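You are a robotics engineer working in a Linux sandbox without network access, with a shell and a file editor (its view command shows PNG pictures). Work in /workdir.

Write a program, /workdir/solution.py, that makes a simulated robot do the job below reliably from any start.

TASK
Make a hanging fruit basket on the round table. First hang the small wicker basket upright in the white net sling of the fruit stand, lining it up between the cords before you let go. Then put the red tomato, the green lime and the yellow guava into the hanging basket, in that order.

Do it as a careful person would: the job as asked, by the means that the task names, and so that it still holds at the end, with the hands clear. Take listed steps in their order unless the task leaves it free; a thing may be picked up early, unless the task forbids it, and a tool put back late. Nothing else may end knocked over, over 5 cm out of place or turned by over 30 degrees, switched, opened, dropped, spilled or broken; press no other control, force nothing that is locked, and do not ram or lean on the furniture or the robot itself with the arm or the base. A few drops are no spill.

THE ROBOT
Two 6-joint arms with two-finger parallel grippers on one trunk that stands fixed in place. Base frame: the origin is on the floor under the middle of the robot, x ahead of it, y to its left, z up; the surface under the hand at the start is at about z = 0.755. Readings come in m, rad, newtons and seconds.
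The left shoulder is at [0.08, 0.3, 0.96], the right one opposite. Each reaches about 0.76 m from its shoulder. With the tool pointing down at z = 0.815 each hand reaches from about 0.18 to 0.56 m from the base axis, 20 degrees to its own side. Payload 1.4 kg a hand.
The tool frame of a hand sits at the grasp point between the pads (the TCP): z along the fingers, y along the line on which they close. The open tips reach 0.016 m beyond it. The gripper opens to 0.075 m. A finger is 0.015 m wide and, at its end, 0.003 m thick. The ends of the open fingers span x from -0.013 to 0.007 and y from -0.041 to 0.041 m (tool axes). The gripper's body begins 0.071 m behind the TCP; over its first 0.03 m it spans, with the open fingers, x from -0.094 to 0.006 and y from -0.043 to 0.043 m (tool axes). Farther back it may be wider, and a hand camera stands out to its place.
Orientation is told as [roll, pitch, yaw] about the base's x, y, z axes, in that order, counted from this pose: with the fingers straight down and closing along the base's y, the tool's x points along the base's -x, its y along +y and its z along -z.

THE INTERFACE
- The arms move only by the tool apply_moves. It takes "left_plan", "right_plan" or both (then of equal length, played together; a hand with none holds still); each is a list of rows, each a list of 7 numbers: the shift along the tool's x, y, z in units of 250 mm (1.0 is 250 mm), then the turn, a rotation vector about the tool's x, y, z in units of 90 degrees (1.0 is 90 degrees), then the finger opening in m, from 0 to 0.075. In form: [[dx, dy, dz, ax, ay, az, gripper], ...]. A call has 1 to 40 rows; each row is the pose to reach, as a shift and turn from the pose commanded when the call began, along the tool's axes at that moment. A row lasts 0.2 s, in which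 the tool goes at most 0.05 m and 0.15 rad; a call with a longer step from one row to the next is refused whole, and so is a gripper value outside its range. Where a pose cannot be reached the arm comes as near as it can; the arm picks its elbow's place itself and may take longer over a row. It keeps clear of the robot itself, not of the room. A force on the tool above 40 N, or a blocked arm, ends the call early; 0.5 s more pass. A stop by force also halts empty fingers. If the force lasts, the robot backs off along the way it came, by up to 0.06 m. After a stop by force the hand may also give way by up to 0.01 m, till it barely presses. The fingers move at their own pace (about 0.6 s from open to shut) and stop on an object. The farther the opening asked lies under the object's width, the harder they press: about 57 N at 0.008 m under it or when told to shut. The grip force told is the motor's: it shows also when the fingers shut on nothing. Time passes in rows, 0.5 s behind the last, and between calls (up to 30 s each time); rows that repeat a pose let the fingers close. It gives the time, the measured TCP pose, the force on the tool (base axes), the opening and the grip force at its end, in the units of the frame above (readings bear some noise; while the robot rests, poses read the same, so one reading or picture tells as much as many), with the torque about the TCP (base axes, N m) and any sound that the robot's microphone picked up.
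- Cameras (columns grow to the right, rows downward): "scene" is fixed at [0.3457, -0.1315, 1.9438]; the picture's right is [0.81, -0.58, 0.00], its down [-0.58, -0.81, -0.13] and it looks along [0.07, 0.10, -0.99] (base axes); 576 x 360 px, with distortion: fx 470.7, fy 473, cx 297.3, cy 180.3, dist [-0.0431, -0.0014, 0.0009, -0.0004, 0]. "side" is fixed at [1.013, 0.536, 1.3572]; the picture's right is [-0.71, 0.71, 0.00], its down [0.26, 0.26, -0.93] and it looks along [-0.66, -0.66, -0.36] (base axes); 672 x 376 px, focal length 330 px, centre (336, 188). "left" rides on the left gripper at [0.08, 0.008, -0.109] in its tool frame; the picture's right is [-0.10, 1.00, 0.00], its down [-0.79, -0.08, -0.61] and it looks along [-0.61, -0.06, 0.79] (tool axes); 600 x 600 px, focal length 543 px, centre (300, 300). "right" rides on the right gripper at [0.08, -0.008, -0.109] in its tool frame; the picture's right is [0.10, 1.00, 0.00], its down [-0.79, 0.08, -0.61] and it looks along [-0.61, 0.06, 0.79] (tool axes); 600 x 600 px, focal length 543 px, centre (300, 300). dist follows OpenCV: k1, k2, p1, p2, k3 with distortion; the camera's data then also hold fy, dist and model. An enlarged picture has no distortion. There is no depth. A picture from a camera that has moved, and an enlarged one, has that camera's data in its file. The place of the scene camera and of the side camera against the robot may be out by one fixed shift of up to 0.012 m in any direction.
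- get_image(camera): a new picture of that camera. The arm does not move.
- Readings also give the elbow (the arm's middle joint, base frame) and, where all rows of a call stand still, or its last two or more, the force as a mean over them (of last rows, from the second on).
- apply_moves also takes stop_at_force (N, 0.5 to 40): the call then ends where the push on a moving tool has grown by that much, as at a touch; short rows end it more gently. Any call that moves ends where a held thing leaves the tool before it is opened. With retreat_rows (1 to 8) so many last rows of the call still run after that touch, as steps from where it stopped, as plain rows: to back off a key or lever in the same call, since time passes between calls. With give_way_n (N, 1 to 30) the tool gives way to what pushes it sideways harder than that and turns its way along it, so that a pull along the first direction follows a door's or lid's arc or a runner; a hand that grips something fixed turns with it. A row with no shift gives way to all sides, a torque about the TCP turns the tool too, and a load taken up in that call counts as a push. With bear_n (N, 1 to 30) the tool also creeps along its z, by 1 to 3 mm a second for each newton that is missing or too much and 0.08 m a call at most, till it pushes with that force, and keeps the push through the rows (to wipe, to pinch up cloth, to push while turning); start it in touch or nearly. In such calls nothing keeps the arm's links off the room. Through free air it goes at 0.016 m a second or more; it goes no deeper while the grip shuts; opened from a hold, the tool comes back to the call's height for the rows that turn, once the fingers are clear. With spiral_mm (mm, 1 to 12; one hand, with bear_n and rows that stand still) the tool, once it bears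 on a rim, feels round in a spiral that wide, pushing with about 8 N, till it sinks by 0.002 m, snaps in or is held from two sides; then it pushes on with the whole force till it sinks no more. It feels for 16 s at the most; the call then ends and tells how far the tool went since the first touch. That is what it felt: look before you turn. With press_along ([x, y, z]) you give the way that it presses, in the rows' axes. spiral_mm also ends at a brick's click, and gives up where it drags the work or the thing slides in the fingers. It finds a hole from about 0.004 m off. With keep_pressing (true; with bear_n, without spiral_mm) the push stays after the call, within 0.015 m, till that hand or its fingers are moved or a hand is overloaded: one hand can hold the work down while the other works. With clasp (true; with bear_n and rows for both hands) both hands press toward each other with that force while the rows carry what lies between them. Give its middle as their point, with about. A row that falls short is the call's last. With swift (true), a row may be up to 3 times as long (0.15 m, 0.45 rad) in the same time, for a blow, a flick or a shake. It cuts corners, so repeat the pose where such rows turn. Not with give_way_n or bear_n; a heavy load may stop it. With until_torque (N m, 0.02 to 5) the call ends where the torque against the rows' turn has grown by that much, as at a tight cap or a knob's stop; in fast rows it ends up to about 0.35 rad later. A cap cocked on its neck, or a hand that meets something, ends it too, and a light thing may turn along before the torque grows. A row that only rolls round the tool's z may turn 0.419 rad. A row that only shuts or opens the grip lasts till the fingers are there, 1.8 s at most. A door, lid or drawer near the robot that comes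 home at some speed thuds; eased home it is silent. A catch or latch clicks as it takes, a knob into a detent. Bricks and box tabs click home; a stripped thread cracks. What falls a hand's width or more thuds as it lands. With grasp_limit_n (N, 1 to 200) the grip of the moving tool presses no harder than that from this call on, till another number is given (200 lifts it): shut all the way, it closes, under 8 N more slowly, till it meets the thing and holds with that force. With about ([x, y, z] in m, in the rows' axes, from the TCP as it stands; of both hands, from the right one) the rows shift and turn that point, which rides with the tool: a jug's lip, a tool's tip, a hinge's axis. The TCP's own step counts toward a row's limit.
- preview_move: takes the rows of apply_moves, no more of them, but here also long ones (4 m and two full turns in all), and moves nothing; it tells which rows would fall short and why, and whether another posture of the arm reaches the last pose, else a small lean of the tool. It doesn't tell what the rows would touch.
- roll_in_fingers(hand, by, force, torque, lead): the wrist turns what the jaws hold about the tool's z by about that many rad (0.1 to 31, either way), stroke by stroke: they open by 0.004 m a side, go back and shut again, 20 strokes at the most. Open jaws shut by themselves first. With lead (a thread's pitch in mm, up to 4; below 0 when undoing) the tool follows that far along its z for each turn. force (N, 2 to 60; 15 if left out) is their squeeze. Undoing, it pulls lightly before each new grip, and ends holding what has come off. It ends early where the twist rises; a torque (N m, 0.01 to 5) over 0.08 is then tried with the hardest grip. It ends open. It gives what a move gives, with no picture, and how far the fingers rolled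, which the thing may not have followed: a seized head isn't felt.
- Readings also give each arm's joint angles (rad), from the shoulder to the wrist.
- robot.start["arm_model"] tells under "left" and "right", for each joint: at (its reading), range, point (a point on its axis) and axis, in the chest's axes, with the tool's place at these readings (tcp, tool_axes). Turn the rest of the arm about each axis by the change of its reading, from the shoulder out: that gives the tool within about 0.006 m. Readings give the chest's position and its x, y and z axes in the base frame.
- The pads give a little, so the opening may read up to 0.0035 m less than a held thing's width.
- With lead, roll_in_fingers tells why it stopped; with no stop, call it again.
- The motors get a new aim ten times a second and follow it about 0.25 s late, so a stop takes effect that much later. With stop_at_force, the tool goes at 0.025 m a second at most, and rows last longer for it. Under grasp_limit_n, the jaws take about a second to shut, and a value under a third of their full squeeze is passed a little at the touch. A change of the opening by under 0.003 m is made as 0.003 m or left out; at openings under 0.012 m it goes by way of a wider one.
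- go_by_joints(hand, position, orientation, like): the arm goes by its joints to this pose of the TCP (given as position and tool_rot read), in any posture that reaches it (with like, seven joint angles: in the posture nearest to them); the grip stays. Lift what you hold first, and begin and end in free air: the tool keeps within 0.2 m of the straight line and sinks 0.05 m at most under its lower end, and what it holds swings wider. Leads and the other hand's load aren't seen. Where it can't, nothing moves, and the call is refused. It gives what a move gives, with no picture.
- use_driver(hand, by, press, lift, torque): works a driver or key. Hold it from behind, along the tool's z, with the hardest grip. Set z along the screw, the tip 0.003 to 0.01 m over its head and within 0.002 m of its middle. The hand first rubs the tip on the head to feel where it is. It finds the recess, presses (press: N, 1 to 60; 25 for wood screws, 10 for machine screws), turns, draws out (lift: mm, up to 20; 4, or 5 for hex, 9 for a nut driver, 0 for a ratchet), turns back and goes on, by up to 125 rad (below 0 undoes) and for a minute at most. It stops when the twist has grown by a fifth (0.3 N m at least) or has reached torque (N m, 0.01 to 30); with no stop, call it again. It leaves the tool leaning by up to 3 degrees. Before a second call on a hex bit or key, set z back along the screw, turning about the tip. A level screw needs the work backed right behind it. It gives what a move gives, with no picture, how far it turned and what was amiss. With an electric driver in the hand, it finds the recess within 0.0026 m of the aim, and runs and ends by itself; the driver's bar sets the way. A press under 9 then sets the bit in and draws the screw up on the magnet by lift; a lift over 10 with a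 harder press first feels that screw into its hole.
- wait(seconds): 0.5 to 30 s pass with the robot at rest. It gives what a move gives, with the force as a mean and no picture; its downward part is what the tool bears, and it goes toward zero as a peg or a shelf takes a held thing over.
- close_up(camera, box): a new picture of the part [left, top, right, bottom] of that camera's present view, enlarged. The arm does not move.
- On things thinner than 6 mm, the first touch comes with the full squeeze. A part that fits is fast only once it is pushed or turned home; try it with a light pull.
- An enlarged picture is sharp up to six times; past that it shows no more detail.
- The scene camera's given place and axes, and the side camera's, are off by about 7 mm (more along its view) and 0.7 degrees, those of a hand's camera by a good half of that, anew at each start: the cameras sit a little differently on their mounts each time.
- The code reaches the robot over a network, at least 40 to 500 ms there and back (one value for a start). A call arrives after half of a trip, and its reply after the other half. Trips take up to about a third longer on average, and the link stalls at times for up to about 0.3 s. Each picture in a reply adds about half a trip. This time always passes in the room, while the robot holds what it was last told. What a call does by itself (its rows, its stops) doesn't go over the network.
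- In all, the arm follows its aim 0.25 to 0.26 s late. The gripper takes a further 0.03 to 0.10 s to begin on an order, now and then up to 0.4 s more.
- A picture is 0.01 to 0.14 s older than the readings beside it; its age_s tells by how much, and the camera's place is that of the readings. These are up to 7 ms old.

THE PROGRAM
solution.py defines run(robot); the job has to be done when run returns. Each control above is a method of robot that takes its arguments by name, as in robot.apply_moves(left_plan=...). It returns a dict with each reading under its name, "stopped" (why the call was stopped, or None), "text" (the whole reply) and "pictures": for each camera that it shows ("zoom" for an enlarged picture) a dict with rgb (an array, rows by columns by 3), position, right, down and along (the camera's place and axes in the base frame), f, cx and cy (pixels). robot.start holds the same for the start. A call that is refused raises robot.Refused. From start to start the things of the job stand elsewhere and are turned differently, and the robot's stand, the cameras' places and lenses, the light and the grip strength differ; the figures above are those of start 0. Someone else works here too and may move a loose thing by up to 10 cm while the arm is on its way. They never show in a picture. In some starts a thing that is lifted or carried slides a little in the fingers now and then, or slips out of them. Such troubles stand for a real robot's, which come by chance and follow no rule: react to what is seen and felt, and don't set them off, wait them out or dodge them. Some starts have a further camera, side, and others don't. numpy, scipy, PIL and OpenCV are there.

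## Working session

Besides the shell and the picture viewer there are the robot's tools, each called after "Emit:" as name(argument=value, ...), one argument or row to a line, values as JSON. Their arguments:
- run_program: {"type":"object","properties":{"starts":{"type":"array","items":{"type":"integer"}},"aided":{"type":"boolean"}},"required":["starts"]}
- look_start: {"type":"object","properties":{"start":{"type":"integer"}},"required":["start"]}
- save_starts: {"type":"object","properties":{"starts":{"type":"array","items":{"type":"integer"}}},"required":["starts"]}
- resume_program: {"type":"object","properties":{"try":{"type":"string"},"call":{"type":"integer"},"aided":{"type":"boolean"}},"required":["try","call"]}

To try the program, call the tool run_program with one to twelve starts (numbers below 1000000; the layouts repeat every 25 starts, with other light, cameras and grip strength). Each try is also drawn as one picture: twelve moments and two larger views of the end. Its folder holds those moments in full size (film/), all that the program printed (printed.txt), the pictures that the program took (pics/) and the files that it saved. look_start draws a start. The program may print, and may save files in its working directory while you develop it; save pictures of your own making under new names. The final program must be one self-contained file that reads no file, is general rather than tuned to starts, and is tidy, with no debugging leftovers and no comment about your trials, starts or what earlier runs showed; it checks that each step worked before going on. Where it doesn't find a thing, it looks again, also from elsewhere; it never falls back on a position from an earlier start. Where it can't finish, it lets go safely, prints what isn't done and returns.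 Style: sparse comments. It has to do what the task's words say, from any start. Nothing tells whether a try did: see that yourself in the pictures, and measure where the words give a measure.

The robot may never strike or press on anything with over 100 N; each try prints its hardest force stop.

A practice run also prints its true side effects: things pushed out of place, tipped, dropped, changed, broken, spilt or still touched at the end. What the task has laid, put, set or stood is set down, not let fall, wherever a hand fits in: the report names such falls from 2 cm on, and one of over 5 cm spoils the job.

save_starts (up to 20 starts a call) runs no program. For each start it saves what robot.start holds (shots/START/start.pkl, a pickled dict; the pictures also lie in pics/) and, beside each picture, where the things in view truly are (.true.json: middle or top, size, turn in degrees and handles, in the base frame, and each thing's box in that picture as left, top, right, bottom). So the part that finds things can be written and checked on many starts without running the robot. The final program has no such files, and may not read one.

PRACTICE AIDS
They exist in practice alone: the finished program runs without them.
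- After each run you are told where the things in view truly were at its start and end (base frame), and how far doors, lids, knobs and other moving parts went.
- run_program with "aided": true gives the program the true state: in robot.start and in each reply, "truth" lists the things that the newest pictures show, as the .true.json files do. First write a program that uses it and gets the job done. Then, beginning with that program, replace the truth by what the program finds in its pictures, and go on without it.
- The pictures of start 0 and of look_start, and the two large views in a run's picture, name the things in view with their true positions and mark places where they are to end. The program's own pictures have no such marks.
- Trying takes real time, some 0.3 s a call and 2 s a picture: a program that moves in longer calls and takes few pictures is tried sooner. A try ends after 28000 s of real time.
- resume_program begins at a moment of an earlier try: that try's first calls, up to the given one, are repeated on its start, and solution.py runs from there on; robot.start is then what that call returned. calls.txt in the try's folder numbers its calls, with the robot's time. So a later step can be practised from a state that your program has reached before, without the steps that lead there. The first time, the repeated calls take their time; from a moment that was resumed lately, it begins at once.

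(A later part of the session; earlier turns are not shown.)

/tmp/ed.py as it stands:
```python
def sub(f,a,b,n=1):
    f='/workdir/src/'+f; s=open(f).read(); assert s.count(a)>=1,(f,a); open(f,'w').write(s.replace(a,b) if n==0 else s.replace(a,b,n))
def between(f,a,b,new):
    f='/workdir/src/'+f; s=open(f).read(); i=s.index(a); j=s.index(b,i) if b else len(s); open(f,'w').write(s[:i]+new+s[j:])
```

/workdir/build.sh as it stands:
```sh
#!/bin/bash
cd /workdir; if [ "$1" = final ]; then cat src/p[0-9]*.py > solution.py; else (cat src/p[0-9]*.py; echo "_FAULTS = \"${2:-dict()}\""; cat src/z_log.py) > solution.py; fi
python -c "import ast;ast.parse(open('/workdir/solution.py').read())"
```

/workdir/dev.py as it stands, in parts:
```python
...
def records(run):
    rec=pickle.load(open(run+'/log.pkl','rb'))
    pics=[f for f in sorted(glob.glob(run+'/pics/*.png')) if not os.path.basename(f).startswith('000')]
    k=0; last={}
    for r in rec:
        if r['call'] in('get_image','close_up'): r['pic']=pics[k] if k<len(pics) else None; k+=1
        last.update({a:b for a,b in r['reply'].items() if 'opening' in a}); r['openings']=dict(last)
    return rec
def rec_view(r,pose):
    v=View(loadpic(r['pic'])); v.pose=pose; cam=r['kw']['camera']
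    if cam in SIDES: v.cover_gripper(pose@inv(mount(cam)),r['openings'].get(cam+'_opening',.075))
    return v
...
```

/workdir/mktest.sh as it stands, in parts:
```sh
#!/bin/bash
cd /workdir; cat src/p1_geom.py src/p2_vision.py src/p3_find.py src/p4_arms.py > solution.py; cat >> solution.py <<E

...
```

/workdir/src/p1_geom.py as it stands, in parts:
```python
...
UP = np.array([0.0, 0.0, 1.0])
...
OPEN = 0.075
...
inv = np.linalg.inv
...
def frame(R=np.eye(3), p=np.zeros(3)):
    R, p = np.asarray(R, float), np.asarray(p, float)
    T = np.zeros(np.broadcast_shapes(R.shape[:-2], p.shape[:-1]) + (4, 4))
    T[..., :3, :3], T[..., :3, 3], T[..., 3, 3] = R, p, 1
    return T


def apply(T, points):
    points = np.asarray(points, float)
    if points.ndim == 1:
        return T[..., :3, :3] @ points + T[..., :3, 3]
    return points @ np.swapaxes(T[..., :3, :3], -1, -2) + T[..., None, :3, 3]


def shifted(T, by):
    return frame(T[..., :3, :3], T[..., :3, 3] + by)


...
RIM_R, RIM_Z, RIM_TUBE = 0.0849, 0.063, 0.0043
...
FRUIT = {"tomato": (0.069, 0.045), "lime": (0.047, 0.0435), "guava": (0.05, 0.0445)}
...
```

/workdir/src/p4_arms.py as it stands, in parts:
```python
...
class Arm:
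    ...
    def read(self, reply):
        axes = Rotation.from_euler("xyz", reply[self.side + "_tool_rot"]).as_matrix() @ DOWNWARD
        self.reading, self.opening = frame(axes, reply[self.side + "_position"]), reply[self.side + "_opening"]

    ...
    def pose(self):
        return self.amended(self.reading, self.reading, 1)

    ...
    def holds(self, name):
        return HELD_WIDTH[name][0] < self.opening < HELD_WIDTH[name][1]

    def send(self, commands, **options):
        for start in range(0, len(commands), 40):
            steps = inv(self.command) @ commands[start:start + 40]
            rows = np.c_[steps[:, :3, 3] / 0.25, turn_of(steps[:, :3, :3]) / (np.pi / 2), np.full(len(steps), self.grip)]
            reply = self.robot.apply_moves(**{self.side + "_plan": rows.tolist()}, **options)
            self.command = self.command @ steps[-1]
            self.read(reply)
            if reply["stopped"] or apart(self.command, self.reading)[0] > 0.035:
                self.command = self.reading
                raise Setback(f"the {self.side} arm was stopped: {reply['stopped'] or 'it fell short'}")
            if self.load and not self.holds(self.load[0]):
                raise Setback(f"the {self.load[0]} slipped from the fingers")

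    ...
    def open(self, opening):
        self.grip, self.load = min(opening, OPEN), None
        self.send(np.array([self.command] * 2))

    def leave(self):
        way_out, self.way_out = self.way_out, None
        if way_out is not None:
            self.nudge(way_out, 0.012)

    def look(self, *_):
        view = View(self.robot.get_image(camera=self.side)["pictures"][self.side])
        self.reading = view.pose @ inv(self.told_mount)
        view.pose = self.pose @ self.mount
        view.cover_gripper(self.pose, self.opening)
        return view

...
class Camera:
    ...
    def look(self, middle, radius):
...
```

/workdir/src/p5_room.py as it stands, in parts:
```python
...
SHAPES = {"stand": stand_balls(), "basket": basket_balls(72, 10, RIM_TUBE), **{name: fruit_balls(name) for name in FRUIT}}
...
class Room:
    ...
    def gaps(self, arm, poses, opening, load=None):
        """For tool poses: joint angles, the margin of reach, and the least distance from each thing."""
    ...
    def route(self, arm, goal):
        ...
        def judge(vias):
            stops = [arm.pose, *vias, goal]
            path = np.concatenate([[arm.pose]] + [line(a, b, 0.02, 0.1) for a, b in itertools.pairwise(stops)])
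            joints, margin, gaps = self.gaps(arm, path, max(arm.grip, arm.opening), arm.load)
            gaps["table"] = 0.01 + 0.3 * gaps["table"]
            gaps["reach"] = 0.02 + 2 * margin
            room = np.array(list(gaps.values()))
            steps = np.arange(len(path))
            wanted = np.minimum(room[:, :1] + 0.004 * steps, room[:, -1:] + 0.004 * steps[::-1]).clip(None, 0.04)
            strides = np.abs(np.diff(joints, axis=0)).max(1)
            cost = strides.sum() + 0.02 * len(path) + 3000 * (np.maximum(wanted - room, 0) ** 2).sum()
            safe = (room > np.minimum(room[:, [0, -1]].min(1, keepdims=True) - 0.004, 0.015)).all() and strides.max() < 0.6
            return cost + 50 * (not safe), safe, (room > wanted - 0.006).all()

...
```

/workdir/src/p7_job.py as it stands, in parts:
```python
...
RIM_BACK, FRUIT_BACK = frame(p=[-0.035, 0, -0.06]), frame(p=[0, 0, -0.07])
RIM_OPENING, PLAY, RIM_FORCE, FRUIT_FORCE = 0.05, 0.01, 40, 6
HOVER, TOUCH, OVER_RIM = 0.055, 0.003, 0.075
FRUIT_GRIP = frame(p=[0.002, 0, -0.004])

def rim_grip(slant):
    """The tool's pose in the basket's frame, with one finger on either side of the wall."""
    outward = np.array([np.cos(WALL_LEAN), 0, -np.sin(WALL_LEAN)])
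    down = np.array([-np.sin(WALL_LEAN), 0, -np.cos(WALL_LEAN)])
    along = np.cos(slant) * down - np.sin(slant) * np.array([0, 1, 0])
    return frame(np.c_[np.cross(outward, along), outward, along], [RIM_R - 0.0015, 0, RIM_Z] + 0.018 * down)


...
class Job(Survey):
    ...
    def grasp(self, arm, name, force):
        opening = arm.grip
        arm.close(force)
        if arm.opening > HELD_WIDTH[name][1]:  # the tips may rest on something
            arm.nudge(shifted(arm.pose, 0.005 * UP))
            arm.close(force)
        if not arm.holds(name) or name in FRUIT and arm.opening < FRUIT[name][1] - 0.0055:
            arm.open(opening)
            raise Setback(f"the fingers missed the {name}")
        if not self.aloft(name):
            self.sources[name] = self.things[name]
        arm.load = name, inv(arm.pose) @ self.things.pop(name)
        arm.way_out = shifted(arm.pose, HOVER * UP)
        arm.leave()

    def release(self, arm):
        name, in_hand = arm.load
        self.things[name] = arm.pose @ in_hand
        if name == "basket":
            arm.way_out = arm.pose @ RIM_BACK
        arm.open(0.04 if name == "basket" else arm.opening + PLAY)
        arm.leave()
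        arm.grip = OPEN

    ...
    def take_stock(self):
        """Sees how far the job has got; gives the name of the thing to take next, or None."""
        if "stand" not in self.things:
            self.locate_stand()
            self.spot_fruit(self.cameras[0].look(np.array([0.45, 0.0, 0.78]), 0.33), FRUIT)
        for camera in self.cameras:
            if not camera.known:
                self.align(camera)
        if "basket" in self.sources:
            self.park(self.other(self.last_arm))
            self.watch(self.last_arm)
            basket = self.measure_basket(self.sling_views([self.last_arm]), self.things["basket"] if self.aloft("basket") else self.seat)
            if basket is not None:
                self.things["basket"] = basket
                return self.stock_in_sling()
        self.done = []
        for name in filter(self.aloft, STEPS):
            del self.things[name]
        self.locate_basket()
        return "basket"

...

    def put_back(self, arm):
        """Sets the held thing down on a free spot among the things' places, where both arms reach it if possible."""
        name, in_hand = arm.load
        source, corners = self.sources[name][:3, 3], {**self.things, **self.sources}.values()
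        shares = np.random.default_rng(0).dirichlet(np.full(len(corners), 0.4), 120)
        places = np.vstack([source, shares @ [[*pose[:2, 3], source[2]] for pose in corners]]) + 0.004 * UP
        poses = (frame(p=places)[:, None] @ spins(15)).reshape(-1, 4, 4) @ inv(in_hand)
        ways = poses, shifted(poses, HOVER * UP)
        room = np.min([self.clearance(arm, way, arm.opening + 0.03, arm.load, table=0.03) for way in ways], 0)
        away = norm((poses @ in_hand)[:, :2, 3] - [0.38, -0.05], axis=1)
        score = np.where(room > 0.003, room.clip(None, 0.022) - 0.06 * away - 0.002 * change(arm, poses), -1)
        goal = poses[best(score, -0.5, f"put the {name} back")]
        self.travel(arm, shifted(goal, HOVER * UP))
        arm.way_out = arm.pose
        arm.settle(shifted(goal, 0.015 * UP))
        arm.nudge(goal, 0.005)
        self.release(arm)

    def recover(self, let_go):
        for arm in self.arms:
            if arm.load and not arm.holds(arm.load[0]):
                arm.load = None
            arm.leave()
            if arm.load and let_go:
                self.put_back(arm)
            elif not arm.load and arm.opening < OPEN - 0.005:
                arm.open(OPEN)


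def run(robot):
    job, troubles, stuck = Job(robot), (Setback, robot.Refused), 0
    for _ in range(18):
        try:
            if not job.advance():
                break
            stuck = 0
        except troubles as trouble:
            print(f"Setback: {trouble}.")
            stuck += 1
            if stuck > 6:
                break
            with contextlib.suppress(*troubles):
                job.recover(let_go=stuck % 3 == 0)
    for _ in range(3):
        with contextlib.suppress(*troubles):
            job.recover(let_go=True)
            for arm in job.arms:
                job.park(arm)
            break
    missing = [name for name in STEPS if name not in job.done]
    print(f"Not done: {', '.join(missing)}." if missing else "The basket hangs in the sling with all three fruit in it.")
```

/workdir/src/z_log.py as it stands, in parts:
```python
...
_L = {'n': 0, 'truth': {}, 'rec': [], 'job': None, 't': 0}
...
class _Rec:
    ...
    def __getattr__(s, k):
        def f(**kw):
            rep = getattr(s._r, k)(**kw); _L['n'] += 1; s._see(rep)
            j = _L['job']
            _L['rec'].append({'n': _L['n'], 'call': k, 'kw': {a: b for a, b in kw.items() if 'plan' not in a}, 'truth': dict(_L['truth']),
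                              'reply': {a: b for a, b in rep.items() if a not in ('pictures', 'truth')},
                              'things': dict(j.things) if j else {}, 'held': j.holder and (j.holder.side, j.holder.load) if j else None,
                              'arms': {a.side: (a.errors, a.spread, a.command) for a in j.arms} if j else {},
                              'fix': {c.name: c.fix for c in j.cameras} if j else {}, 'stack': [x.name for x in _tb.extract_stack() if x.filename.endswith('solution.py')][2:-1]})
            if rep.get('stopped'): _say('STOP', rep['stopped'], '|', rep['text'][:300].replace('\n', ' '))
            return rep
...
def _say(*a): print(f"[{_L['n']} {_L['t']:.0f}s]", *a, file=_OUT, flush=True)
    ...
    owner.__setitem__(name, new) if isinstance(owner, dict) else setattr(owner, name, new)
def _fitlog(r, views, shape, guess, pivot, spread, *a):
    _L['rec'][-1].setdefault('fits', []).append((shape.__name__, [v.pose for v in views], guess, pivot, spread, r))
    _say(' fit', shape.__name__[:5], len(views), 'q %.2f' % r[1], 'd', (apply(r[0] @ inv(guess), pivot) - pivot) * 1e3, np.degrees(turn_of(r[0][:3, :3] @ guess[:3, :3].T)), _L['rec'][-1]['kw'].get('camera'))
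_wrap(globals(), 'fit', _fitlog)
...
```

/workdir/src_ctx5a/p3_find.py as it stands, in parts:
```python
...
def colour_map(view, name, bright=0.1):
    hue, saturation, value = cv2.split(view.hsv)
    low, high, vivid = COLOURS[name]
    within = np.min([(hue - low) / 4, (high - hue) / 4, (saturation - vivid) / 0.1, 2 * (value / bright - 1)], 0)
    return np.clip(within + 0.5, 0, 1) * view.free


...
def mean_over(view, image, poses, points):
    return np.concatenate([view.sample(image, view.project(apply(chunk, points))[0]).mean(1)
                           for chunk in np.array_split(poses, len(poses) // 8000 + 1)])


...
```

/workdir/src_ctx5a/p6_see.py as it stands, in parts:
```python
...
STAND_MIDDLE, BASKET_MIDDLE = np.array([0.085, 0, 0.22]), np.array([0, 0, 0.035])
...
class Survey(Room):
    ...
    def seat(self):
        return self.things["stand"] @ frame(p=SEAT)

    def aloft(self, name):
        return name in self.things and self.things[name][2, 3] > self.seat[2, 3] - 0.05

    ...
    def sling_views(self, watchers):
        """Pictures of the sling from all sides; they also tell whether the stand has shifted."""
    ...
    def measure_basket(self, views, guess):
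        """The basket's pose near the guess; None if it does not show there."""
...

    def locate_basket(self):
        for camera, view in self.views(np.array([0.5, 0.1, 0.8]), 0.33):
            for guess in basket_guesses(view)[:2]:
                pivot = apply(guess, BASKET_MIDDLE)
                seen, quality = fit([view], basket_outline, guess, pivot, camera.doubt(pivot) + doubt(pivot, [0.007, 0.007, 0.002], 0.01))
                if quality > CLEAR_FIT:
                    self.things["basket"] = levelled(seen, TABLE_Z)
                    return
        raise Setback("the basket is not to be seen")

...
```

View /tmp/m.png

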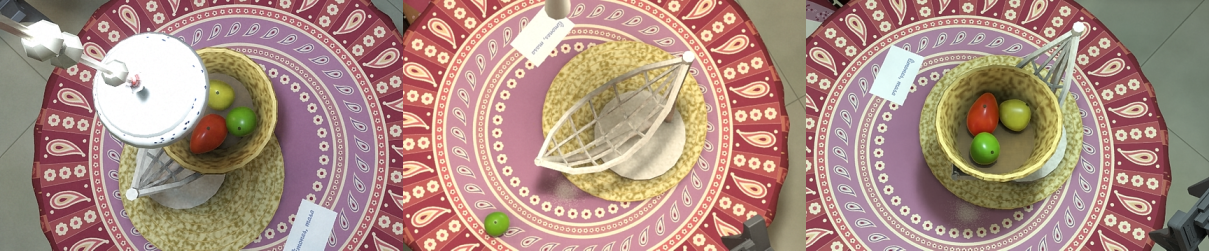

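```bash
cd /workdir && python - <<'E'
exec(open('/tmp/ed.py').read())
# grip
sub('p7_job.py','[RIM_R - 0.0015, 0, RIM_Z] + 0.018 * down)','[RIM_R - 0.0015, 0, RIM_Z] + 0.037 * np.cos(slant) * down)')
sub('p7_job.py','0.05, 0.01, 40, 6','0.05, 0.01, 60, 25')
sub('p7_job.py','FRUIT_GRIP = frame(p=[0.002, 0, -0.004])','FRUIT_GRIP = frame(p=[0.003, 0, -0.003])')
# carrying over the table
sub('p5_room.py','''            gaps["reach"] = 0.02 + 2 * margin
''','''            gaps["reach"] = 0.02 + 2 * margin
            if arm.load:  # it stays over the table
                track = (path @ arm.load[1])[:, :2, 3]
                gaps["detour"] = 0.044 - 0.25 * cKDTree(np.linspace(track[0], track[-1])).query(track)[0]
''')
# basket present in the sling
sub('p6_see.py','''    def locate_basket(self):''','''    def basket_in_sling(self, watcher):
        """The basket's pose in the sling, or None. The bare net has a like outline, but not the wicker's colour."""
        views = self.sling_views([watcher])
        basket = self.measure_basket(views, self.things["basket"] if self.aloft("basket") else self.seat)
        if basket is not None:
            wall = SHAPES["basket"][:, :3]
            if max(mean_over(view, colour_map(view, "basket"), basket[None], wall)[0] for view in (views[0], views[-1])) > 0.5:
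                return basket
        return None

    def regard_carried(self, arm):
        """Sees how the basket now sits in the hand."""
        expected = shifted(arm.pose @ arm.load[1], -0.01 * UP)
        views = [camera.look(apply(expected, BASKET_MIDDLE), 0.16) for camera in self.cameras if camera.known]
        basket = self.measure_basket(views, expected)
        if basket is not None:
            arm.load = "basket", inv(arm.pose) @ basket

    def locate_basket(self):''')
sub('p7_job.py','''self.measure_basket(self.sling_views([self.last_arm]), self.things["basket"] if self.aloft("basket") else self.seat)''','self.basket_in_sling(self.last_arm)')
# slides
sub('p4_arms.py','''    def send(self, commands''','''    def holds_well(self, name):
        return self.holds(name) and (name not in FRUIT or self.opening > FRUIT[name][1] - 0.0055)

    def send(self, commands''')
sub('p7_job.py','if not arm.holds(name) or name in FRUIT and arm.opening < FRUIT[name][1] - 0.0055:','if not arm.holds_well(name):')
between('p7_job.py','    def put_back(self, arm):','        name, in_hand = arm.load\n        source, corners','''    def put_back(self, arm, toward):
        """Sets the held thing down on a free spot among the things' places."""
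''')
sub('p7_job.py','[:, :2, 3] - [0.38, -0.05], axis=1)','[:, :2, 3] - toward[:2], axis=1)')
between('p7_job.py','    def recover(self, let_go):','def run(robot):','''    def recover(self, let_go):
        for arm in self.arms:
            if arm.load and not arm.holds(arm.load[0]):
                arm.load = None
            arm.leave()
            if not arm.load:
                if arm.opening < OPEN - 0.005:
                    arm.open(OPEN)
                continue
            if arm.load[0] == "basket":
                self.regard_carried(arm)
            if let_go:
                self.put_back(arm, BETWEEN_ARMS)
            elif not arm.holds_well(arm.load[0]) and arm.pose[2, 3] < self.seat[2, 3]:
                self.put_back(arm, arm.pose[:3, 3])


''')
sub('p7_job.py','FRUIT_GRIP = ','BETWEEN_ARMS = np.array([0.38, -0.05])\nFRUIT_GRIP = ')
E
cat > /tmp/b.py <<'E'
exec(open('dev.py').read())
for run in sorted(glob.glob('runs/01[689]*')):
    if not os.path.exists(run+'/log.pkl'): continue
    rec=records(run); out=[]
    for i,r in enumerate(rec):
        fs=[f for f in r.get('fits',[]) if f[0]=='basket_outline' and 'sling_views' in r['stack']]
        if not fs or 'take_stock' not in r['stack']: continue
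        _,vp,guess,pivot,spread,(seen,q)=max(fs,key=lambda f:f[5][1]); n=len(vp); vals=[]
        for rr,p in zip(rec[i-n+1:i+1],vp):
            v=rec_view(rr,p); vals.append('%s%.2f'%(rr['kw']['camera'][:2],mean_over(v,colour_map(v,'basket'),seen[None],SHAPES['basket'][:,:3])[0]))
        out.append(' '.join(vals))
    print(run[5:],' | '.join(out[:4]))
E
python -c "import sys; sys.path.insert(0,'.'); exec(open('/tmp/b.py').read())";  python -c "import sys; sys.path.insert(0,'.'); exec(open('/tmp/t6.py').read())" | cut -c1-32 | paste - - - -; ./build.sh
```

```text
016_start1 sc0.85 si0.98 ri0.93 | sc0.82 si0.97 ri0.93 | sc0.74 si0.93 ri0.94 | sc0.73 si0.92 ri0.93
016_start11 sc0.93 si0.97 le0.90 | sc0.92 si0.96 ri0.81 | sc0.82 si0.94 ri0.82 | sc0.82 si0.92 ri0.91
016_start19 sc0.90 si0.99 ri0.87 | sc0.77 si0.98 ri0.88 | sc0.79 si0.98 ri0.81 | sc0.77 si0.99 ri0.90
016_start8 sc0.71 si0.94 ri0.87 | sc0.71 si0.91 ri0.85 | sc0.67 si0.91 ri0.81 | sc0.65 si0.89 ri0.81
018_start10 sc0.94 si0.86 ri0.80 | sc0.91 si0.85 ri0.79 | sc0.89 si0.84 ri0.80 | sc0.86 si0.83 ri0.84
018_start11 
018_start19 sc0.84 si0.99 ri0.93 | sc0.86 si0.99 ri0.88 | sc0.77 si0.93 ri0.88 | sc0.77 si0.89 ri0.86
018_start5 sc0.63 si0.65 ri0.78 | sc0.60 si0.65 ri0.76 | sc0.56 si0.62 ri0.74 | sc0.55 si0.62 ri0.75
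019_start22 sc0.37 si0.74 ri0.37 | sc0.35 si0.72 ri0.35 | sc0.34 si0.69 ri0.32 | sc0.37 si0.74 ri0.37
019_start29 sc0.56 si0.91 ri0.92 | sc0.56 si0.93 ri0.92 | sc0.50 si0.87 ri0.92 | sc0.42 si0.84 ri0.92
019_start36 sc0.98 si0.85 ri0.78 | sc0.95 si0.80 ri0.78 | sc0.92 si0.80 ri0.76 | sc0.90 si0.76 ri0.76
019_start6 sc0.86 si0.88 ri0.81 | sc0.86 si0.89 ri0.83 | sc0.83 si0.89 ri0.81 | sc0.84 si0.89 ri0.80
0 basket left hang 51 take 35 | 	1 basket left hang 50 take 35 | 	2 basket left hang 50 take 35 | 	3 basket left hang 50 take 35 | 
4 basket left hang 41 take 27 | 	5 basket left hang 51 take 35 | 	6 basket left hang 51 take 35 | 	7 basket left hang 51 take 35 | 
8 basket left hang 51 take 35 | 	9 basket left hang 50 take 35 | 	10 basket left hang 51 take 35 |	11 basket left hang 36 take 27 |
12 basket left hang 51 take 35 |	13 basket left hang 50 take 35 |	14 basket left hang 50 take 35 |	15 basket left hang 50 take 35 |
16 basket left hang 50 take 35 |	17 basket left hang 51 take 35 |	18 basket left hang 50 take 35 |	19 basket left hang 51 take 35 |
20 basket left hang 41 take 27 |	21 basket left hang 50 take 35 |	22 basket left hang 49 take 35 |	23 basket left hang 50 take 35 |
24 basket left hang 50 take 35 |			
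```

Emit:
run_program(
  starts=[22,29,13],
  aided=true,
)

```text
start 22: the program crashed; ended at 0 s after 0 calls; force stops 0; side effects: none; picture: runs/024_start22/film.png
truly, at the start (base frame, m): bread basket middle [0.6, 0.258, 0.789], turned 114.0 degrees; macrame banana stand middle [0.614, -0.048, 0.939], turned 135.0 degrees; plum tomato middle [0.384, -0.067, 0.778], turned -102.0 degrees; lime middle [0.427, 0.116, 0.777], turned 112.0 degrees; guava middle [0.339, 0.055, 0.777], turned -35.0 degrees; straw mat middle [0.681, -0.058, 0.757], turned 135.0 degrees
truly, at the end (base frame, m): bread basket middle [0.6, 0.258, 0.789], turned 114.0 degrees; macrame banana stand middle [0.614, -0.048, 0.939], turned 135.0 degrees; plum tomato middle [0.384, -0.067, 0.778], turned -102.0 degrees; lime middle [0.427, 0.116, 0.777], turned 112.0 degrees; guava middle [0.339, 0.055, 0.777], turned -35.0 degrees; straw mat middle [0.681, -0.058, 0.757], turned 135.0 degrees
, **k); return r
  File "solution.py", line 1109, in __init__
    super().__init__(robot)
    ~~~~~~~~~~~~~~~~^^^^^^^
  File "solution.py", line 900, in __init__
    super().__init__([Arm(robot, side) for side in SIDES])
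                      ~~~^^^^^^^^^^^^^
  File "solution.py", line 623, in __init__
    self.mount = true_mount(view)
                 ~~~~~~~~~~^^^^^^
  File "solution.py", line 609, in true_mount
    tool, quality = fit([view], finger_outline, tool, pivot, spread)
                    ~~~^^^^^^^^^^^^^^^^^^^^^^^^^^^^^^^^^^^^^^^^^^^^^
  File "solution.py", line 1485, in new
    r = old(*a, **k); after(r, *a, **k); return r
                      ~~~~~^^^^^^^^^^^^
  File "solution.py", line 1488, in _fitlog
    _L['rec'][-1].setdefault('fits', []).append((shape.__name__, [v.pose for v in views], guess, pivot, spread, r))
    ~~~~~~~~~^^^^
IndexError: list index out of range

Traceback (most recent call last):
  File "solution.py", line 1514, in run
    for k, v in _L['job'].things.items():
                ^^^^^^^^^^^^^^^^
AttributeError: 'NoneType' object has no attribute 'things'

start 29: the program crashed; ended at 0 s after 0 calls; force stops 0; side effects: none; picture: runs/024_start29/film.png
truly, at the start (base frame, m): bread basket middle [0.566, 0.127, 0.789], turned 135.0 degrees; macrame banana stand middle [0.578, -0.154, 0.939], turned 135.0 degrees; plum tomato middle [0.38, -0.179, 0.778], turned 116.0 degrees; lime middle [0.455, 0.018, 0.777], turned -172.0 degrees; guava middle [0.291, -0.061, 0.777], turned 68.0 degrees; straw mat middle [0.646, -0.164, 0.757], turned 135.0 degrees
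truly, at the end (base frame, m): bread basket middle [0.566, 0.127, 0.789], turned 135.0 degrees; macrame banana stand middle [0.578, -0.154, 0.939], turned 135.0 degrees; plum tomato middle [0.38, -0.179, 0.778], turned 116.0 degrees; lime middle [0.455, 0.018, 0.777], turned -172.0 degrees; guava middle [0.291, -0.061, 0.777], turned 68.0 degrees; straw mat middle [0.646, -0.164, 0.757], turned 135.0 degrees
, **k); return r
  File "solution.py", line 1109, in __init__
    super().__init__(robot)
    ~~~~~~~~~~~~~~~~^^^^^^^
  File "solution.py", line 900, in __init__
    super().__init__([Arm(robot, side) for side in SIDES])
                      ~~~^^^^^^^^^^^^^
  File "solution.py", line 623, in __init__
    self.mount = true_mount(view)
                 ~~~~~~~~~~^^^^^^
  File "solution.py", line 609, in true_mount
    tool, quality = fit([view], finger_outline, tool, pivot, spread)
                    ~~~^^^^^^^^^^^^^^^^^^^^^^^^^^^^^^^^^^^^^^^^^^^^^
  File "solution.py", line 1485, in new
    r = old(*a, **k); after(r, *a, **k); return r
                      ~~~~~^^^^^^^^^^^^
  File "solution.py", line 1488, in _fitlog
    _L['rec'][-1].setdefault('fits', []).append((shape.__name__, [v.pose for v in views], guess, pivot, spread, r))
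    ~~~~~~~~~^^^^
IndexError: list index out of range

Traceback (most recent call last):
  File "solution.py", line 1514, in run
    for k, v in _L['job'].things.items():
                ^^^^^^^^^^^^^^^^
AttributeError: 'NoneType' object has no attribute 'things'

start 13: the program crashed; ended at 0 s after 0 calls; force stops 0; side effects: none; picture: runs/024_start13/film.png
truly, at the start (base frame, m): bread basket middle [0.566, 0.198, 0.789], turned 135.0 degrees; macrame banana stand middle [0.578, -0.083, 0.939], turned 135.0 degrees; plum tomato middle [0.373, 0.036, 0.778], turned -40.0 degrees; lime middle [0.442, 0.09, 0.777], turned 38.0 degrees; guava middle [0.255, -0.008, 0.777], turned 38.0 degrees; straw mat middle [0.646, -0.093, 0.757], turned 135.0 degrees; shopping note middle [0.766, 0.102, 0.755], its own corners [[0.831, 0.11, 0.755], [0.731, 0.157, 0.755], [0.702, 0.093, 0.755], [0.801, 0.047, 0.756]], 100% lying open
truly, at the end (base frame, m): bread basket middle [0.566, 0.198, 0.789], turned 135.0 degrees; macrame banana stand middle [0.578, -0.083, 0.939], turned 135.0 degrees; plum tomato middle [0.373, 0.036, 0.778], turned -40.0 degrees; lime middle [0.442, 0.09, 0.777], turned 38.0 degrees; guava middle [0.255, -0.008, 0.777], turned 38.0 degrees; straw mat middle [0.646, -0.093, 0.757], turned 135.0 degrees; shopping note middle [0.766, 0.102, 0.755], its own corners [[0.831, 0.11, 0.755], [0.731, 0.157, 0.755], [0.702, 0.093, 0.755], [0.801, 0.047, 0.756]], 100% lying open
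, **k); return r
  File "solution.py", line 1109, in __init__
    super().__init__(robot)
    ~~~~~~~~~~~~~~~~^^^^^^^
  File "solution.py", line 900, in __init__
    super().__init__([Arm(robot, side) for side in SIDES])
                      ~~~^^^^^^^^^^^^^
  File "solution.py", line 623, in __init__
    self.mount = true_mount(view)
                 ~~~~~~~~~~^^^^^^
  File "solution.py", line 609, in true_mount
    tool, quality = fit([view], finger_outline, tool, pivot, spread)
                    ~~~^^^^^^^^^^^^^^^^^^^^^^^^^^^^^^^^^^^^^^^^^^^^^
  File "solution.py", line 1485, in new
    r = old(*a, **k); after(r, *a, **k); return r
                      ~~~~~^^^^^^^^^^^^
  File "solution.py", line 1488, in _fitlog
    _L['rec'][-1].setdefault('fits', []).append((shape.__name__, [v.pose for v in views], guess, pivot, spread, r))
    ~~~~~~~~~^^^^
IndexError: list index out of range

Traceback (most recent call last):
  File "solution.py", line 1514, in run
    for k, v in _L['job'].things.items():
                ^^^^^^^^^^^^^^^^
AttributeError: 'NoneType' object has no attribute 'things'
```

```bash
cd /workdir && python - <<'E'
exec(open('/tmp/ed.py').read())
sub('z_log.py',"def _fitlog(r, views, shape, guess, pivot, spread, *a):\n","def _fitlog(r, views, shape, guess, pivot, spread, *a):\n    if not _L['rec']: return _say(' mount q %.2f' % r[1], r[0][:3, 3] * 1e3)\n")
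sub('z_log.py',"'arms': {a.side: (a.errors, a.spread, a.command)","'arms': {a.side: (a.errors, a.spread, a.command, a.mount)")
E
./build.sh; rm -rf runs/024*
```

```text
(no output)
```

Emit:
run_program(
  starts=[22,29,13],
  aided=true,
)

```text
start 22: the program ran to its end; ended at 229 s after 178 calls; force stops 0; side effects: plum tomato broken; picture: runs/025_start22/film.png
truly, at the start (base frame, m): bread basket middle [0.6, 0.258, 0.789], turned 114.0 degrees; macrame banana stand middle [0.614, -0.048, 0.939], turned 135.0 degrees; plum tomato middle [0.384, -0.067, 0.778], turned -102.0 degrees; lime middle [0.427, 0.116, 0.777], turned 112.0 degrees; guava middle [0.339, 0.055, 0.777], turned -35.0 degrees; straw mat middle [0.681, -0.058, 0.757], turned 135.0 degrees
truly, at the end (base frame, m): bread basket middle [0.577, -0.011, 1.02], turned 134.0 degrees; macrame banana stand middle [0.614, -0.048, 0.939], turned 135.0 degrees; plum tomato middle [0.408, -0.071, 0.778], turned -119.0 degrees; lime middle [0.427, 0.116, 0.777], turned 112.0 degrees; guava middle [0.339, 0.055, 0.777], turned -35.0 degrees
Setback: the fingers missed the tomato.
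Setback: the fingers missed the tomato.
Setback: the fingers missed the tomato.
Setback: the fingers missed the tomato.
Setback: the fingers missed the tomato.
Setback: the fingers missed the tomato.
Setback: the fingers missed the tomato.
Not done: tomato, lime, guava.

start 29: the program ran to its end; ended at 226 s after 170 calls; force stops 0; side effects: plum tomato broken; picture: runs/025_start29/film.png
truly, at the start (base frame, m): bread basket middle [0.566, 0.127, 0.789], turned 135.0 degrees; macrame banana stand middle [0.578, -0.154, 0.939], turned 135.0 degrees; plum tomato middle [0.38, -0.179, 0.778], turned 116.0 degrees; lime middle [0.455, 0.018, 0.777], turned -172.0 degrees; guava middle [0.291, -0.061, 0.777], turned 68.0 degrees; straw mat middle [0.646, -0.164, 0.757], turned 135.0 degrees
truly, at the end (base frame, m): bread basket middle [0.541, -0.118, 1.021], turned 165.0 degrees; macrame banana stand middle [0.578, -0.154, 0.939], turned 135.0 degrees; plum tomato middle [0.389, -0.173, 0.778], turned 118.0 degrees; lime middle [0.455, 0.018, 0.777], turned -172.0 degrees; guava middle [0.291, -0.061, 0.777], turned 68.0 degrees; straw mat middle [0.646, -0.164, 0.757], turned 135.0 degrees
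Setback: the fingers missed the tomato.
Setback: the fingers missed the tomato.
Setback: the fingers missed the tomato.
Setback: the hand does not get over the tomato.
Setback: the hand does not get over the tomato.
Setback: the hand does not get over the tomato.
Setback: the fingers missed the tomato.
Not done: tomato, lime, guava.

start 13: the program ran to its end; ended at 320 s after 225 calls; force stops 0; side effects: plum tomato broken; picture: runs/025_start13/film.png
truly, at the start (base frame, m): bread basket middle [0.566, 0.198, 0.789], turned 135.0 degrees; macrame banana stand middle [0.578, -0.083, 0.939], turned 135.0 degrees; plum tomato middle [0.373, 0.036, 0.778], turned -40.0 degrees; lime middle [0.442, 0.09, 0.777], turned 38.0 degrees; guava middle [0.255, -0.008, 0.777], turned 38.0 degrees; straw mat middle [0.646, -0.093, 0.757], turned 135.0 degrees; shopping note middle [0.766, 0.102, 0.755], its own corners [[0.831, 0.11, 0.755], [0.731, 0.157, 0.755], [0.702, 0.093, 0.755], [0.801, 0.047, 0.756]], 100% lying open
truly, at the end (base frame, m): bread basket middle [0.542, -0.047, 1.021], turned 144.0 degrees; macrame banana stand middle [0.578, -0.083, 0.939], turned 135.0 degrees; plum tomato middle [0.562, -0.068, 1.015], turned -25.0 degrees; lime middle [0.57, -0.018, 1.016], turned 77.0 degrees; guava middle [0.254, -0.008, 0.777], turned 41.0 degrees
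truly, parts that move: fan pull chain slides from 0 (shut) to 18 (open) mm: -0 at the start, -0 to -0 on the way, -0 at the end
Setback: the fingers missed the guava.
Setback: the fingers missed the guava.
Setback: the fingers missed the guava.
Setback: the fingers missed the guava.
Setback: the fingers missed the guava.
Setback: the fingers missed the guava.
Setback: the fingers missed the guava.
Not done: guava.
```

```bash
cd /workdir; for s in 22 29 13; do echo == $s; grep -E "mount|RELEASE|close|STOP|measured|bias" runs/025_start$s/log.txt | cut -c1-150 | head -$([ $s = 13 ] && echo 48 || echo 24); done
```

```text
== 22
[0 0s]  mount q 0.65 [-2.  -1.  -1.2]
[0 0s]  mount q 0.65 [-2.  -1.  -1.2]
[0 0s]  mount q 0.65 [ 3.   2.7 -3.5]
[0 0s]  mount q 0.65 [ 2.9  2.8 -3.5]
[6 8s]  bias left by [26.1 -0.8 -4.4] [ 0.4  0.7 -0.1 -0.2  0.7 -0.3] [19.6 -8.7  1.7]
[8 11s]  bias right by [ 17.8  -4.1 -13.1] [ 0.3  0.9  0.2 -0.8 -1.9 -2.2] [ 9.   4.8 -2.4]
[17 24s] close left opening 0.0112 tcp [ 324.6 -274.4   36.2] head -15 pitch 57
[23 33s]  bias right by [ 0.9  0.2 -0.3] [ 0.4  0.9  0.2 -0.9 -2.1 -2.5] [ 9.4  5.3 -2.3]
[27 36s] measured basket [118.2   2.8 322.8] tilt 1.7 | true [119.3   2.1 322. ] tilt 2 yaw 134.0
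[33 41s] measured basket [111.9   1.4 297.5] tilt 0.7 | true [112.2   0.7 296. ] tilt 1 yaw 134.0
[39 47s] measured basket [111.5  -1.6 278.7] tilt 0.2 | true [110.8  -2.1 277. ] tilt 1 yaw 134.0
[44 52s] measured basket [111.9  -0.1 266.1] tilt 1.0 | true [111.5  -1.4 264. ] tilt 2 yaw 134.0
[45 52s] RELEASE basket [111.9  -0.1 266.1] tilt 1.0 | true [111.5  -1.4 264. ] tilt 2 yaw 134.0
[49 62s]  bias right by [ 0.1  0.2 -0.3] [ 0.5  0.9  0.2 -0.9 -2.2 -2.6] [ 9.4  5.5 -2.2]
[52 62s] measured basket [114.1   1.  262.8] tilt 0.6 | true [114.3   0.  261. ] tilt 1 yaw 134.0
[56 69s]  bias right by [10.3 -6.7 10. ] [ 0.2 -0.6  0.6  0.1 -2.2 -2.7] [18.   6.5 -4.8]
[59 72s]  bias right by [ 1.7 -0.7  4.2] [ 0.1 -0.9  0.7  0.1 -2.2 -2.7] [19.   6.5 -4.2]
[64 80s] close right opening 0.0371 tcp [212.9 179.3  16.7] head 82 pitch 20
[68 86s]  bias right by [-5.3  4.7 -3.5] [ 0.5 -1.2  0.8  0.7 -2.2 -3. ] [20.3  7.8 -5.7]
[71 86s] measured basket [113.8   1.1 262.4] tilt 1.1 | true [114.3   0.  261. ] tilt 1 yaw 134.0
[75 94s]  bias right by [  5.1 -18.9  17. ] [ 0.2 -2.9  1.9  1.1 -2.6 -2.9] [27.4  6.2 -3.7]
[77 95s]  bias right by [0.  0.8 8.8] [ 0.3 -3.3  2.1  1.  -2.5 -2.9] [28.1  6.  -1.8]
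[79 97s]  bias right by [ 0.4 -0.2  2.4] [ 0.3 -3.5  2.1  1.  -2.5 -2.9] [28.3  6.  -1.2]
[84 105s] close right opening 0.0357 tcp [210.7 164.3  27.7] head 82 pitch 20
== 29
[0 0s]  mount q 0.59 [ 9.7  1.9 -1.2]
[0 0s]  mount q 0.61 [ 9.7  1.9 -1.1]
[0 0s]  mount q 0.66 [ 12.7   2.2 -12.5]
[0 0s]  mount q 0.66 [ 12.7   2.2 -12.6]
[6 8s]  bias left by [ 8.6 -2.4 -4.3] [ 0.1  0.4  0.   0.   0.6 -0. ] [ 4.3 -7.3  0.4]
[8 12s]  bias right by [ 4.9 -1.1  3.6] [-0.5  0.5  0.   0.8  1.6  1.6] [ 7.9 -7.6  1.3]
[15 23s] close left opening 0.0112 tcp [ 298.9 -273.1   44.7] head -30 pitch 62
[21 31s]  bias right by [-1.1 -1.9 -2. ] [-0.7  0.4  0.1  1.1  1.5  1.5] [ 8.6 -8.3  0.3]
[25 34s] measured basket [114.1   8.8 320.6] tilt 0.7 | true [114.3   9.9 320. ] tilt 1 yaw 165.0
[31 39s] measured basket [111.2   1.2 294.6] tilt 0.7 | true [110.8   2.1 293. ] tilt 1 yaw 165.0
[37 45s] measured basket [111.3  -0.2 275.9] tilt 0.4 | true [111.5   1.4 275. ] tilt 0 yaw 165.0
[42 50s] measured basket [112.7  -0.4 270. ] tilt 0.2 | true [112.2  -0.7 268. ] tilt 1 yaw 165.0
[43 50s] RELEASE basket [112.7  -0.4 270. ] tilt 0.2 | true [112.2  -0.7 268. ] tilt 1 yaw 165.0
[47 59s]  bias right by [ 0.3  0.2 -0.4] [-0.6  0.4  0.1  1.1  1.4  1.3] [ 8.7 -8.2  0.1]
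[50 59s] measured basket [113.4  -0.8 263.1] tilt 1.1 | true [113.6   0.7 262. ] tilt 1 yaw 165.0
[54 67s]  bias right by [-2.6 -9.6  3. ] [-1.1 -0.2  0.7  1.7  1.5  0.8] [12.2 -8.2  0.9]
[57 69s]  bias right by [2.1 0.5 1.1] [-1.1 -0.3  0.6  1.7  1.5  0.9] [12.8 -8.4  0.8]
[63 78s] close right opening 0.0338 tcp [192.8 153.8  17.5] head -60 pitch 30
[67 85s]  bias right by [-0.6  3.2  0.2] [-0.9 -0.4  0.7  1.8  1.6  0.5] [13.6 -7.9  0.6]
[70 85s] measured basket [113.7  -0.8 262.8] tilt 1.3 | true [113.6   0.7 262. ] tilt 1 yaw 165.0
[74 94s]  bias right by [-16.   10.4  18.1] [ 0.1 -0.8  1.6  0.7  1.3  1.3] [ 9.4 -9.   7.1]
[76 95s]  bias right by [ 6.9  3.8 12.7] [ 0.3 -1.4  1.6  0.6  1.   1.4] [11.2 -9.4  9.3]
[79 98s]  bias right by [-0.4  2.4  7.5] [ 0.5 -1.7  1.6  0.6  0.9  1.5] [11.1 -9.3 11.5]
[84 105s] close right opening 0.0328 tcp [178.4 140.6  30.8] head -68 pitch 28
== 13
[0 0s]  mount q 0.65 [-3.6 -0.3  6.8]
[0 0s]  mount q 0.65 [-3.6 -0.4  6.8]
[0 0s]  mount q 0.58 [ 2.6  1.1 -2.1]
[0 0s]  mount q 0.59 [ 2.6  1.1 -2.1]
[6 8s]  bias left by [ -2.1 -19.    8.5] [-0.5 -0.2 -0.2 -0.6  0.2  0.2] [ -3.7 -13.7   1.1]
[8 12s]  bias right by [ -2.1 -15.4   1.1] [-0.1 -0.5 -0.1 -0.2 -1.7 -1.3] [-7.8 -3.6  0.1]
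[16 24s] close left opening 0.0089 tcp [ 295.1 -260.1   43.2] head -23 pitch 59
[23 34s]  bias right by [ 1.3 -2.3 -0.2] [-0.1 -0.6 -0.1 -0.3 -1.9 -1.4] [-7.7 -3.9  0. ]
[27 37s] measured basket [117.6   2.6 319.5] tilt 2.3 | true [118.6   2.8 317. ] tilt 2 yaw 144.0
[33 43s] measured basket [111.    2.4 291.1] tilt 0.8 | true [111.5   2.8 289. ] tilt 1 yaw 143.0
[39 49s] measured basket [112.5  -0.1 279.7] tilt 0.6 | true [112.9  -0.  278. ] tilt 1 yaw 143.0
[44 54s] measured basket [110.9  -1.2 268.1] tilt 0.2 | true [112.2  -0.7 266. ] tilt 0 yaw 143.0
[45 54s] RELEASE basket [110.9  -1.2 268.1] tilt 0.2 | true [112.2  -0.7 266. ] tilt 0 yaw 143.0
[49 64s]  bias right by [-0.2 -0.1  0.3] [-0.  -0.6 -0.1 -0.3 -2.  -1.5] [-8.  -3.8  0. ]
[52 64s] measured basket [112.6  -0.2 264. ] tilt 1.5 | true [112.9  -0.  262. ] tilt 2 yaw 143.0
[56 72s]  bias right by [-2.3 -4.8 -4.9] [-0.3 -0.1 -0.  -0.4 -1.9 -1.8] [-10.8  -3.2   1.1]
[58 74s]  bias right by [-1.9  0.9 -1.9] [-0.3  0.  -0.1 -0.5 -1.9 -1.7] [-11.7  -3.2   1.1]
[63 82s] close right opening 0.0396 tcp [293.9  64.9  20. ] head -38 pitch 20
[66 91s]  bias right by [-6.7  2.6  3.2] [ 0.4 -0.3 -0.1 -0.4 -2.  -1.2] [-14.4  -5.9   1.5]
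[74 103s] RELEASE tomato [111.  -26.6 272.8] yaw -8 | true [104.4 -25.5 271. ] tilt 37 yaw -9.0
[78 109s]  bias right by [ 5.3 -1.6  1.8] [ 0.5 -0.3  0.1 -1.2 -2.2 -1. ] [-14.   -7.    1.8]
[81 109s] measured basket [113.1  -1.1 264.5] tilt 1.6 | true [112.9  -0.  262. ] tilt 2 yaw 144.0
[85 118s]  bias right by [-1.  -4.6 -4.2] [ 0.2 -0.   0.2 -1.2 -2.1 -1.2] [-15.4  -6.5   2.2]
[87 120s]  bias right by [ 1.1 -0.4 -2.5] [ 0.1  0.1  0.2 -1.2 -2.1 -1.3] [-15.5  -6.2   1.8]
[91 127s] close right opening 0.0413 tcp [283.6 -19.5  19.6] head 37 pitch 20
[94 137s]  bias right by [-0.3  0.5  1.3] [ 0.2  0.1  0.1 -1.3 -2.  -1.3] [-15.8  -6.2   2.2]
[101 147s] RELEASE lime [116.3 -36.5 281.5] yaw 75 | true [112.9 -33.9 280. ] tilt 38 yaw 75.0
[105 154s]  bias right by [1.  2.  1.7] [ 0.1  0.1  0.2 -1.5 -1.9 -1.5] [-15.9  -5.2   2.8]
[108 154s] measured basket [112.9  -0.4 264.1] tilt 1.6 | true [112.9  -0.  262. ] tilt 2 yaw 144.0
[112 162s]  bias right by [ 1.2 -5.6  2.4] [ 0.1 -0.2  0.5 -1.5 -2.  -1.5] [-14.9  -5.9   3.5]
[114 164s]  bias right by [ 0.2 -0.5  1.4] [ 0.1 -0.2  0.5 -1.5 -2.  -1.4] [-14.8  -6.    3.9]
[118 171s] close right opening 0.0386 tcp [344.7 181.3  20. ] head 60 pitch 20
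[122 178s]  bias right by [-0.2  1.8  0.4] [ 0.2 -0.3  0.5 -1.6 -1.9 -1.5] [-14.4  -5.9   3.7]
[125 178s] measured basket [113.1  -0.7 264.5] tilt 1.5 | true [112.9  -0.  262. ] tilt 2 yaw 144.0
[129 185s]  bias right by [ 1.  -4.1  1.9] [ 0.2 -0.4  0.7 -1.5 -2.  -1.5] [-13.7  -6.4   4.1]
[132 188s]  bias right by [-0.2 -0.9  0.7] [ 0.2 -0.5  0.8 -1.5 -2.  -1.5] [-13.7  -6.5   4.4]
[136 195s] close right opening 0.0384 tcp [343.3 181.4  20.4] head 60 pitch 20
[140 202s]  bias right by [-0.1  1.6  0.4] [ 0.2 -0.5  0.8 -1.6 -1.8 -1.5] [-13.4  -6.4   4.2]
[143 202s] measured basket [113.1  -0.7 264.7] tilt 1.5 | true [112.9  -0.  262. ] tilt 2 yaw 144.0
[147 210s]  bias right by [ 0.9 -2.9  1.1] [ 0.2 -0.6  0.9 -1.5 -1.9 -1.5] [-12.9  -6.7   4.5]
[149 211s]  bias right by [ 0.3 -0.6  0.4] [ 0.2 -0.6  0.9 -1.5 -1.9 -1.5] [-12.8  -6.7   4.6]
[153 218s] close right opening 0.0384 tcp [342.9 183.8  20. ] head 60 pitch 20
[157 225s]  bias right by [-0.2  1.7 -0.1] [ 0.2 -0.6  1.  -1.6 -1.8 -1.5] [-12.4  -6.6   4.2]
[160 225s] measured basket [113.2  -1.  264.7] tilt 1.6 | true [112.9  -0.  262. ] tilt 2 yaw 144.0
[164 232s]  bias right by [ 0.5 -2.   1.2] [ 0.2 -0.7  1.  -1.5 -1.8 -1.5] [-12.1  -6.8   4.4]
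[166 234s]  bias right by [ 0.3 -0.5  0.6] [ 0.2 -0.7  1.1 -1.5 -1.8 -1.5] [-12.   -6.9   4.6]
[170 241s] close right opening 0.0384 tcp [342.4 181.7  20. ] head 60 pitch 21
[174 248s]  bias right by [ 0.3  0.6 -1.8] [ 0.3 -0.7  1.1 -1.5 -2.  -1.3] [-11.4  -5.7   4.6]
```

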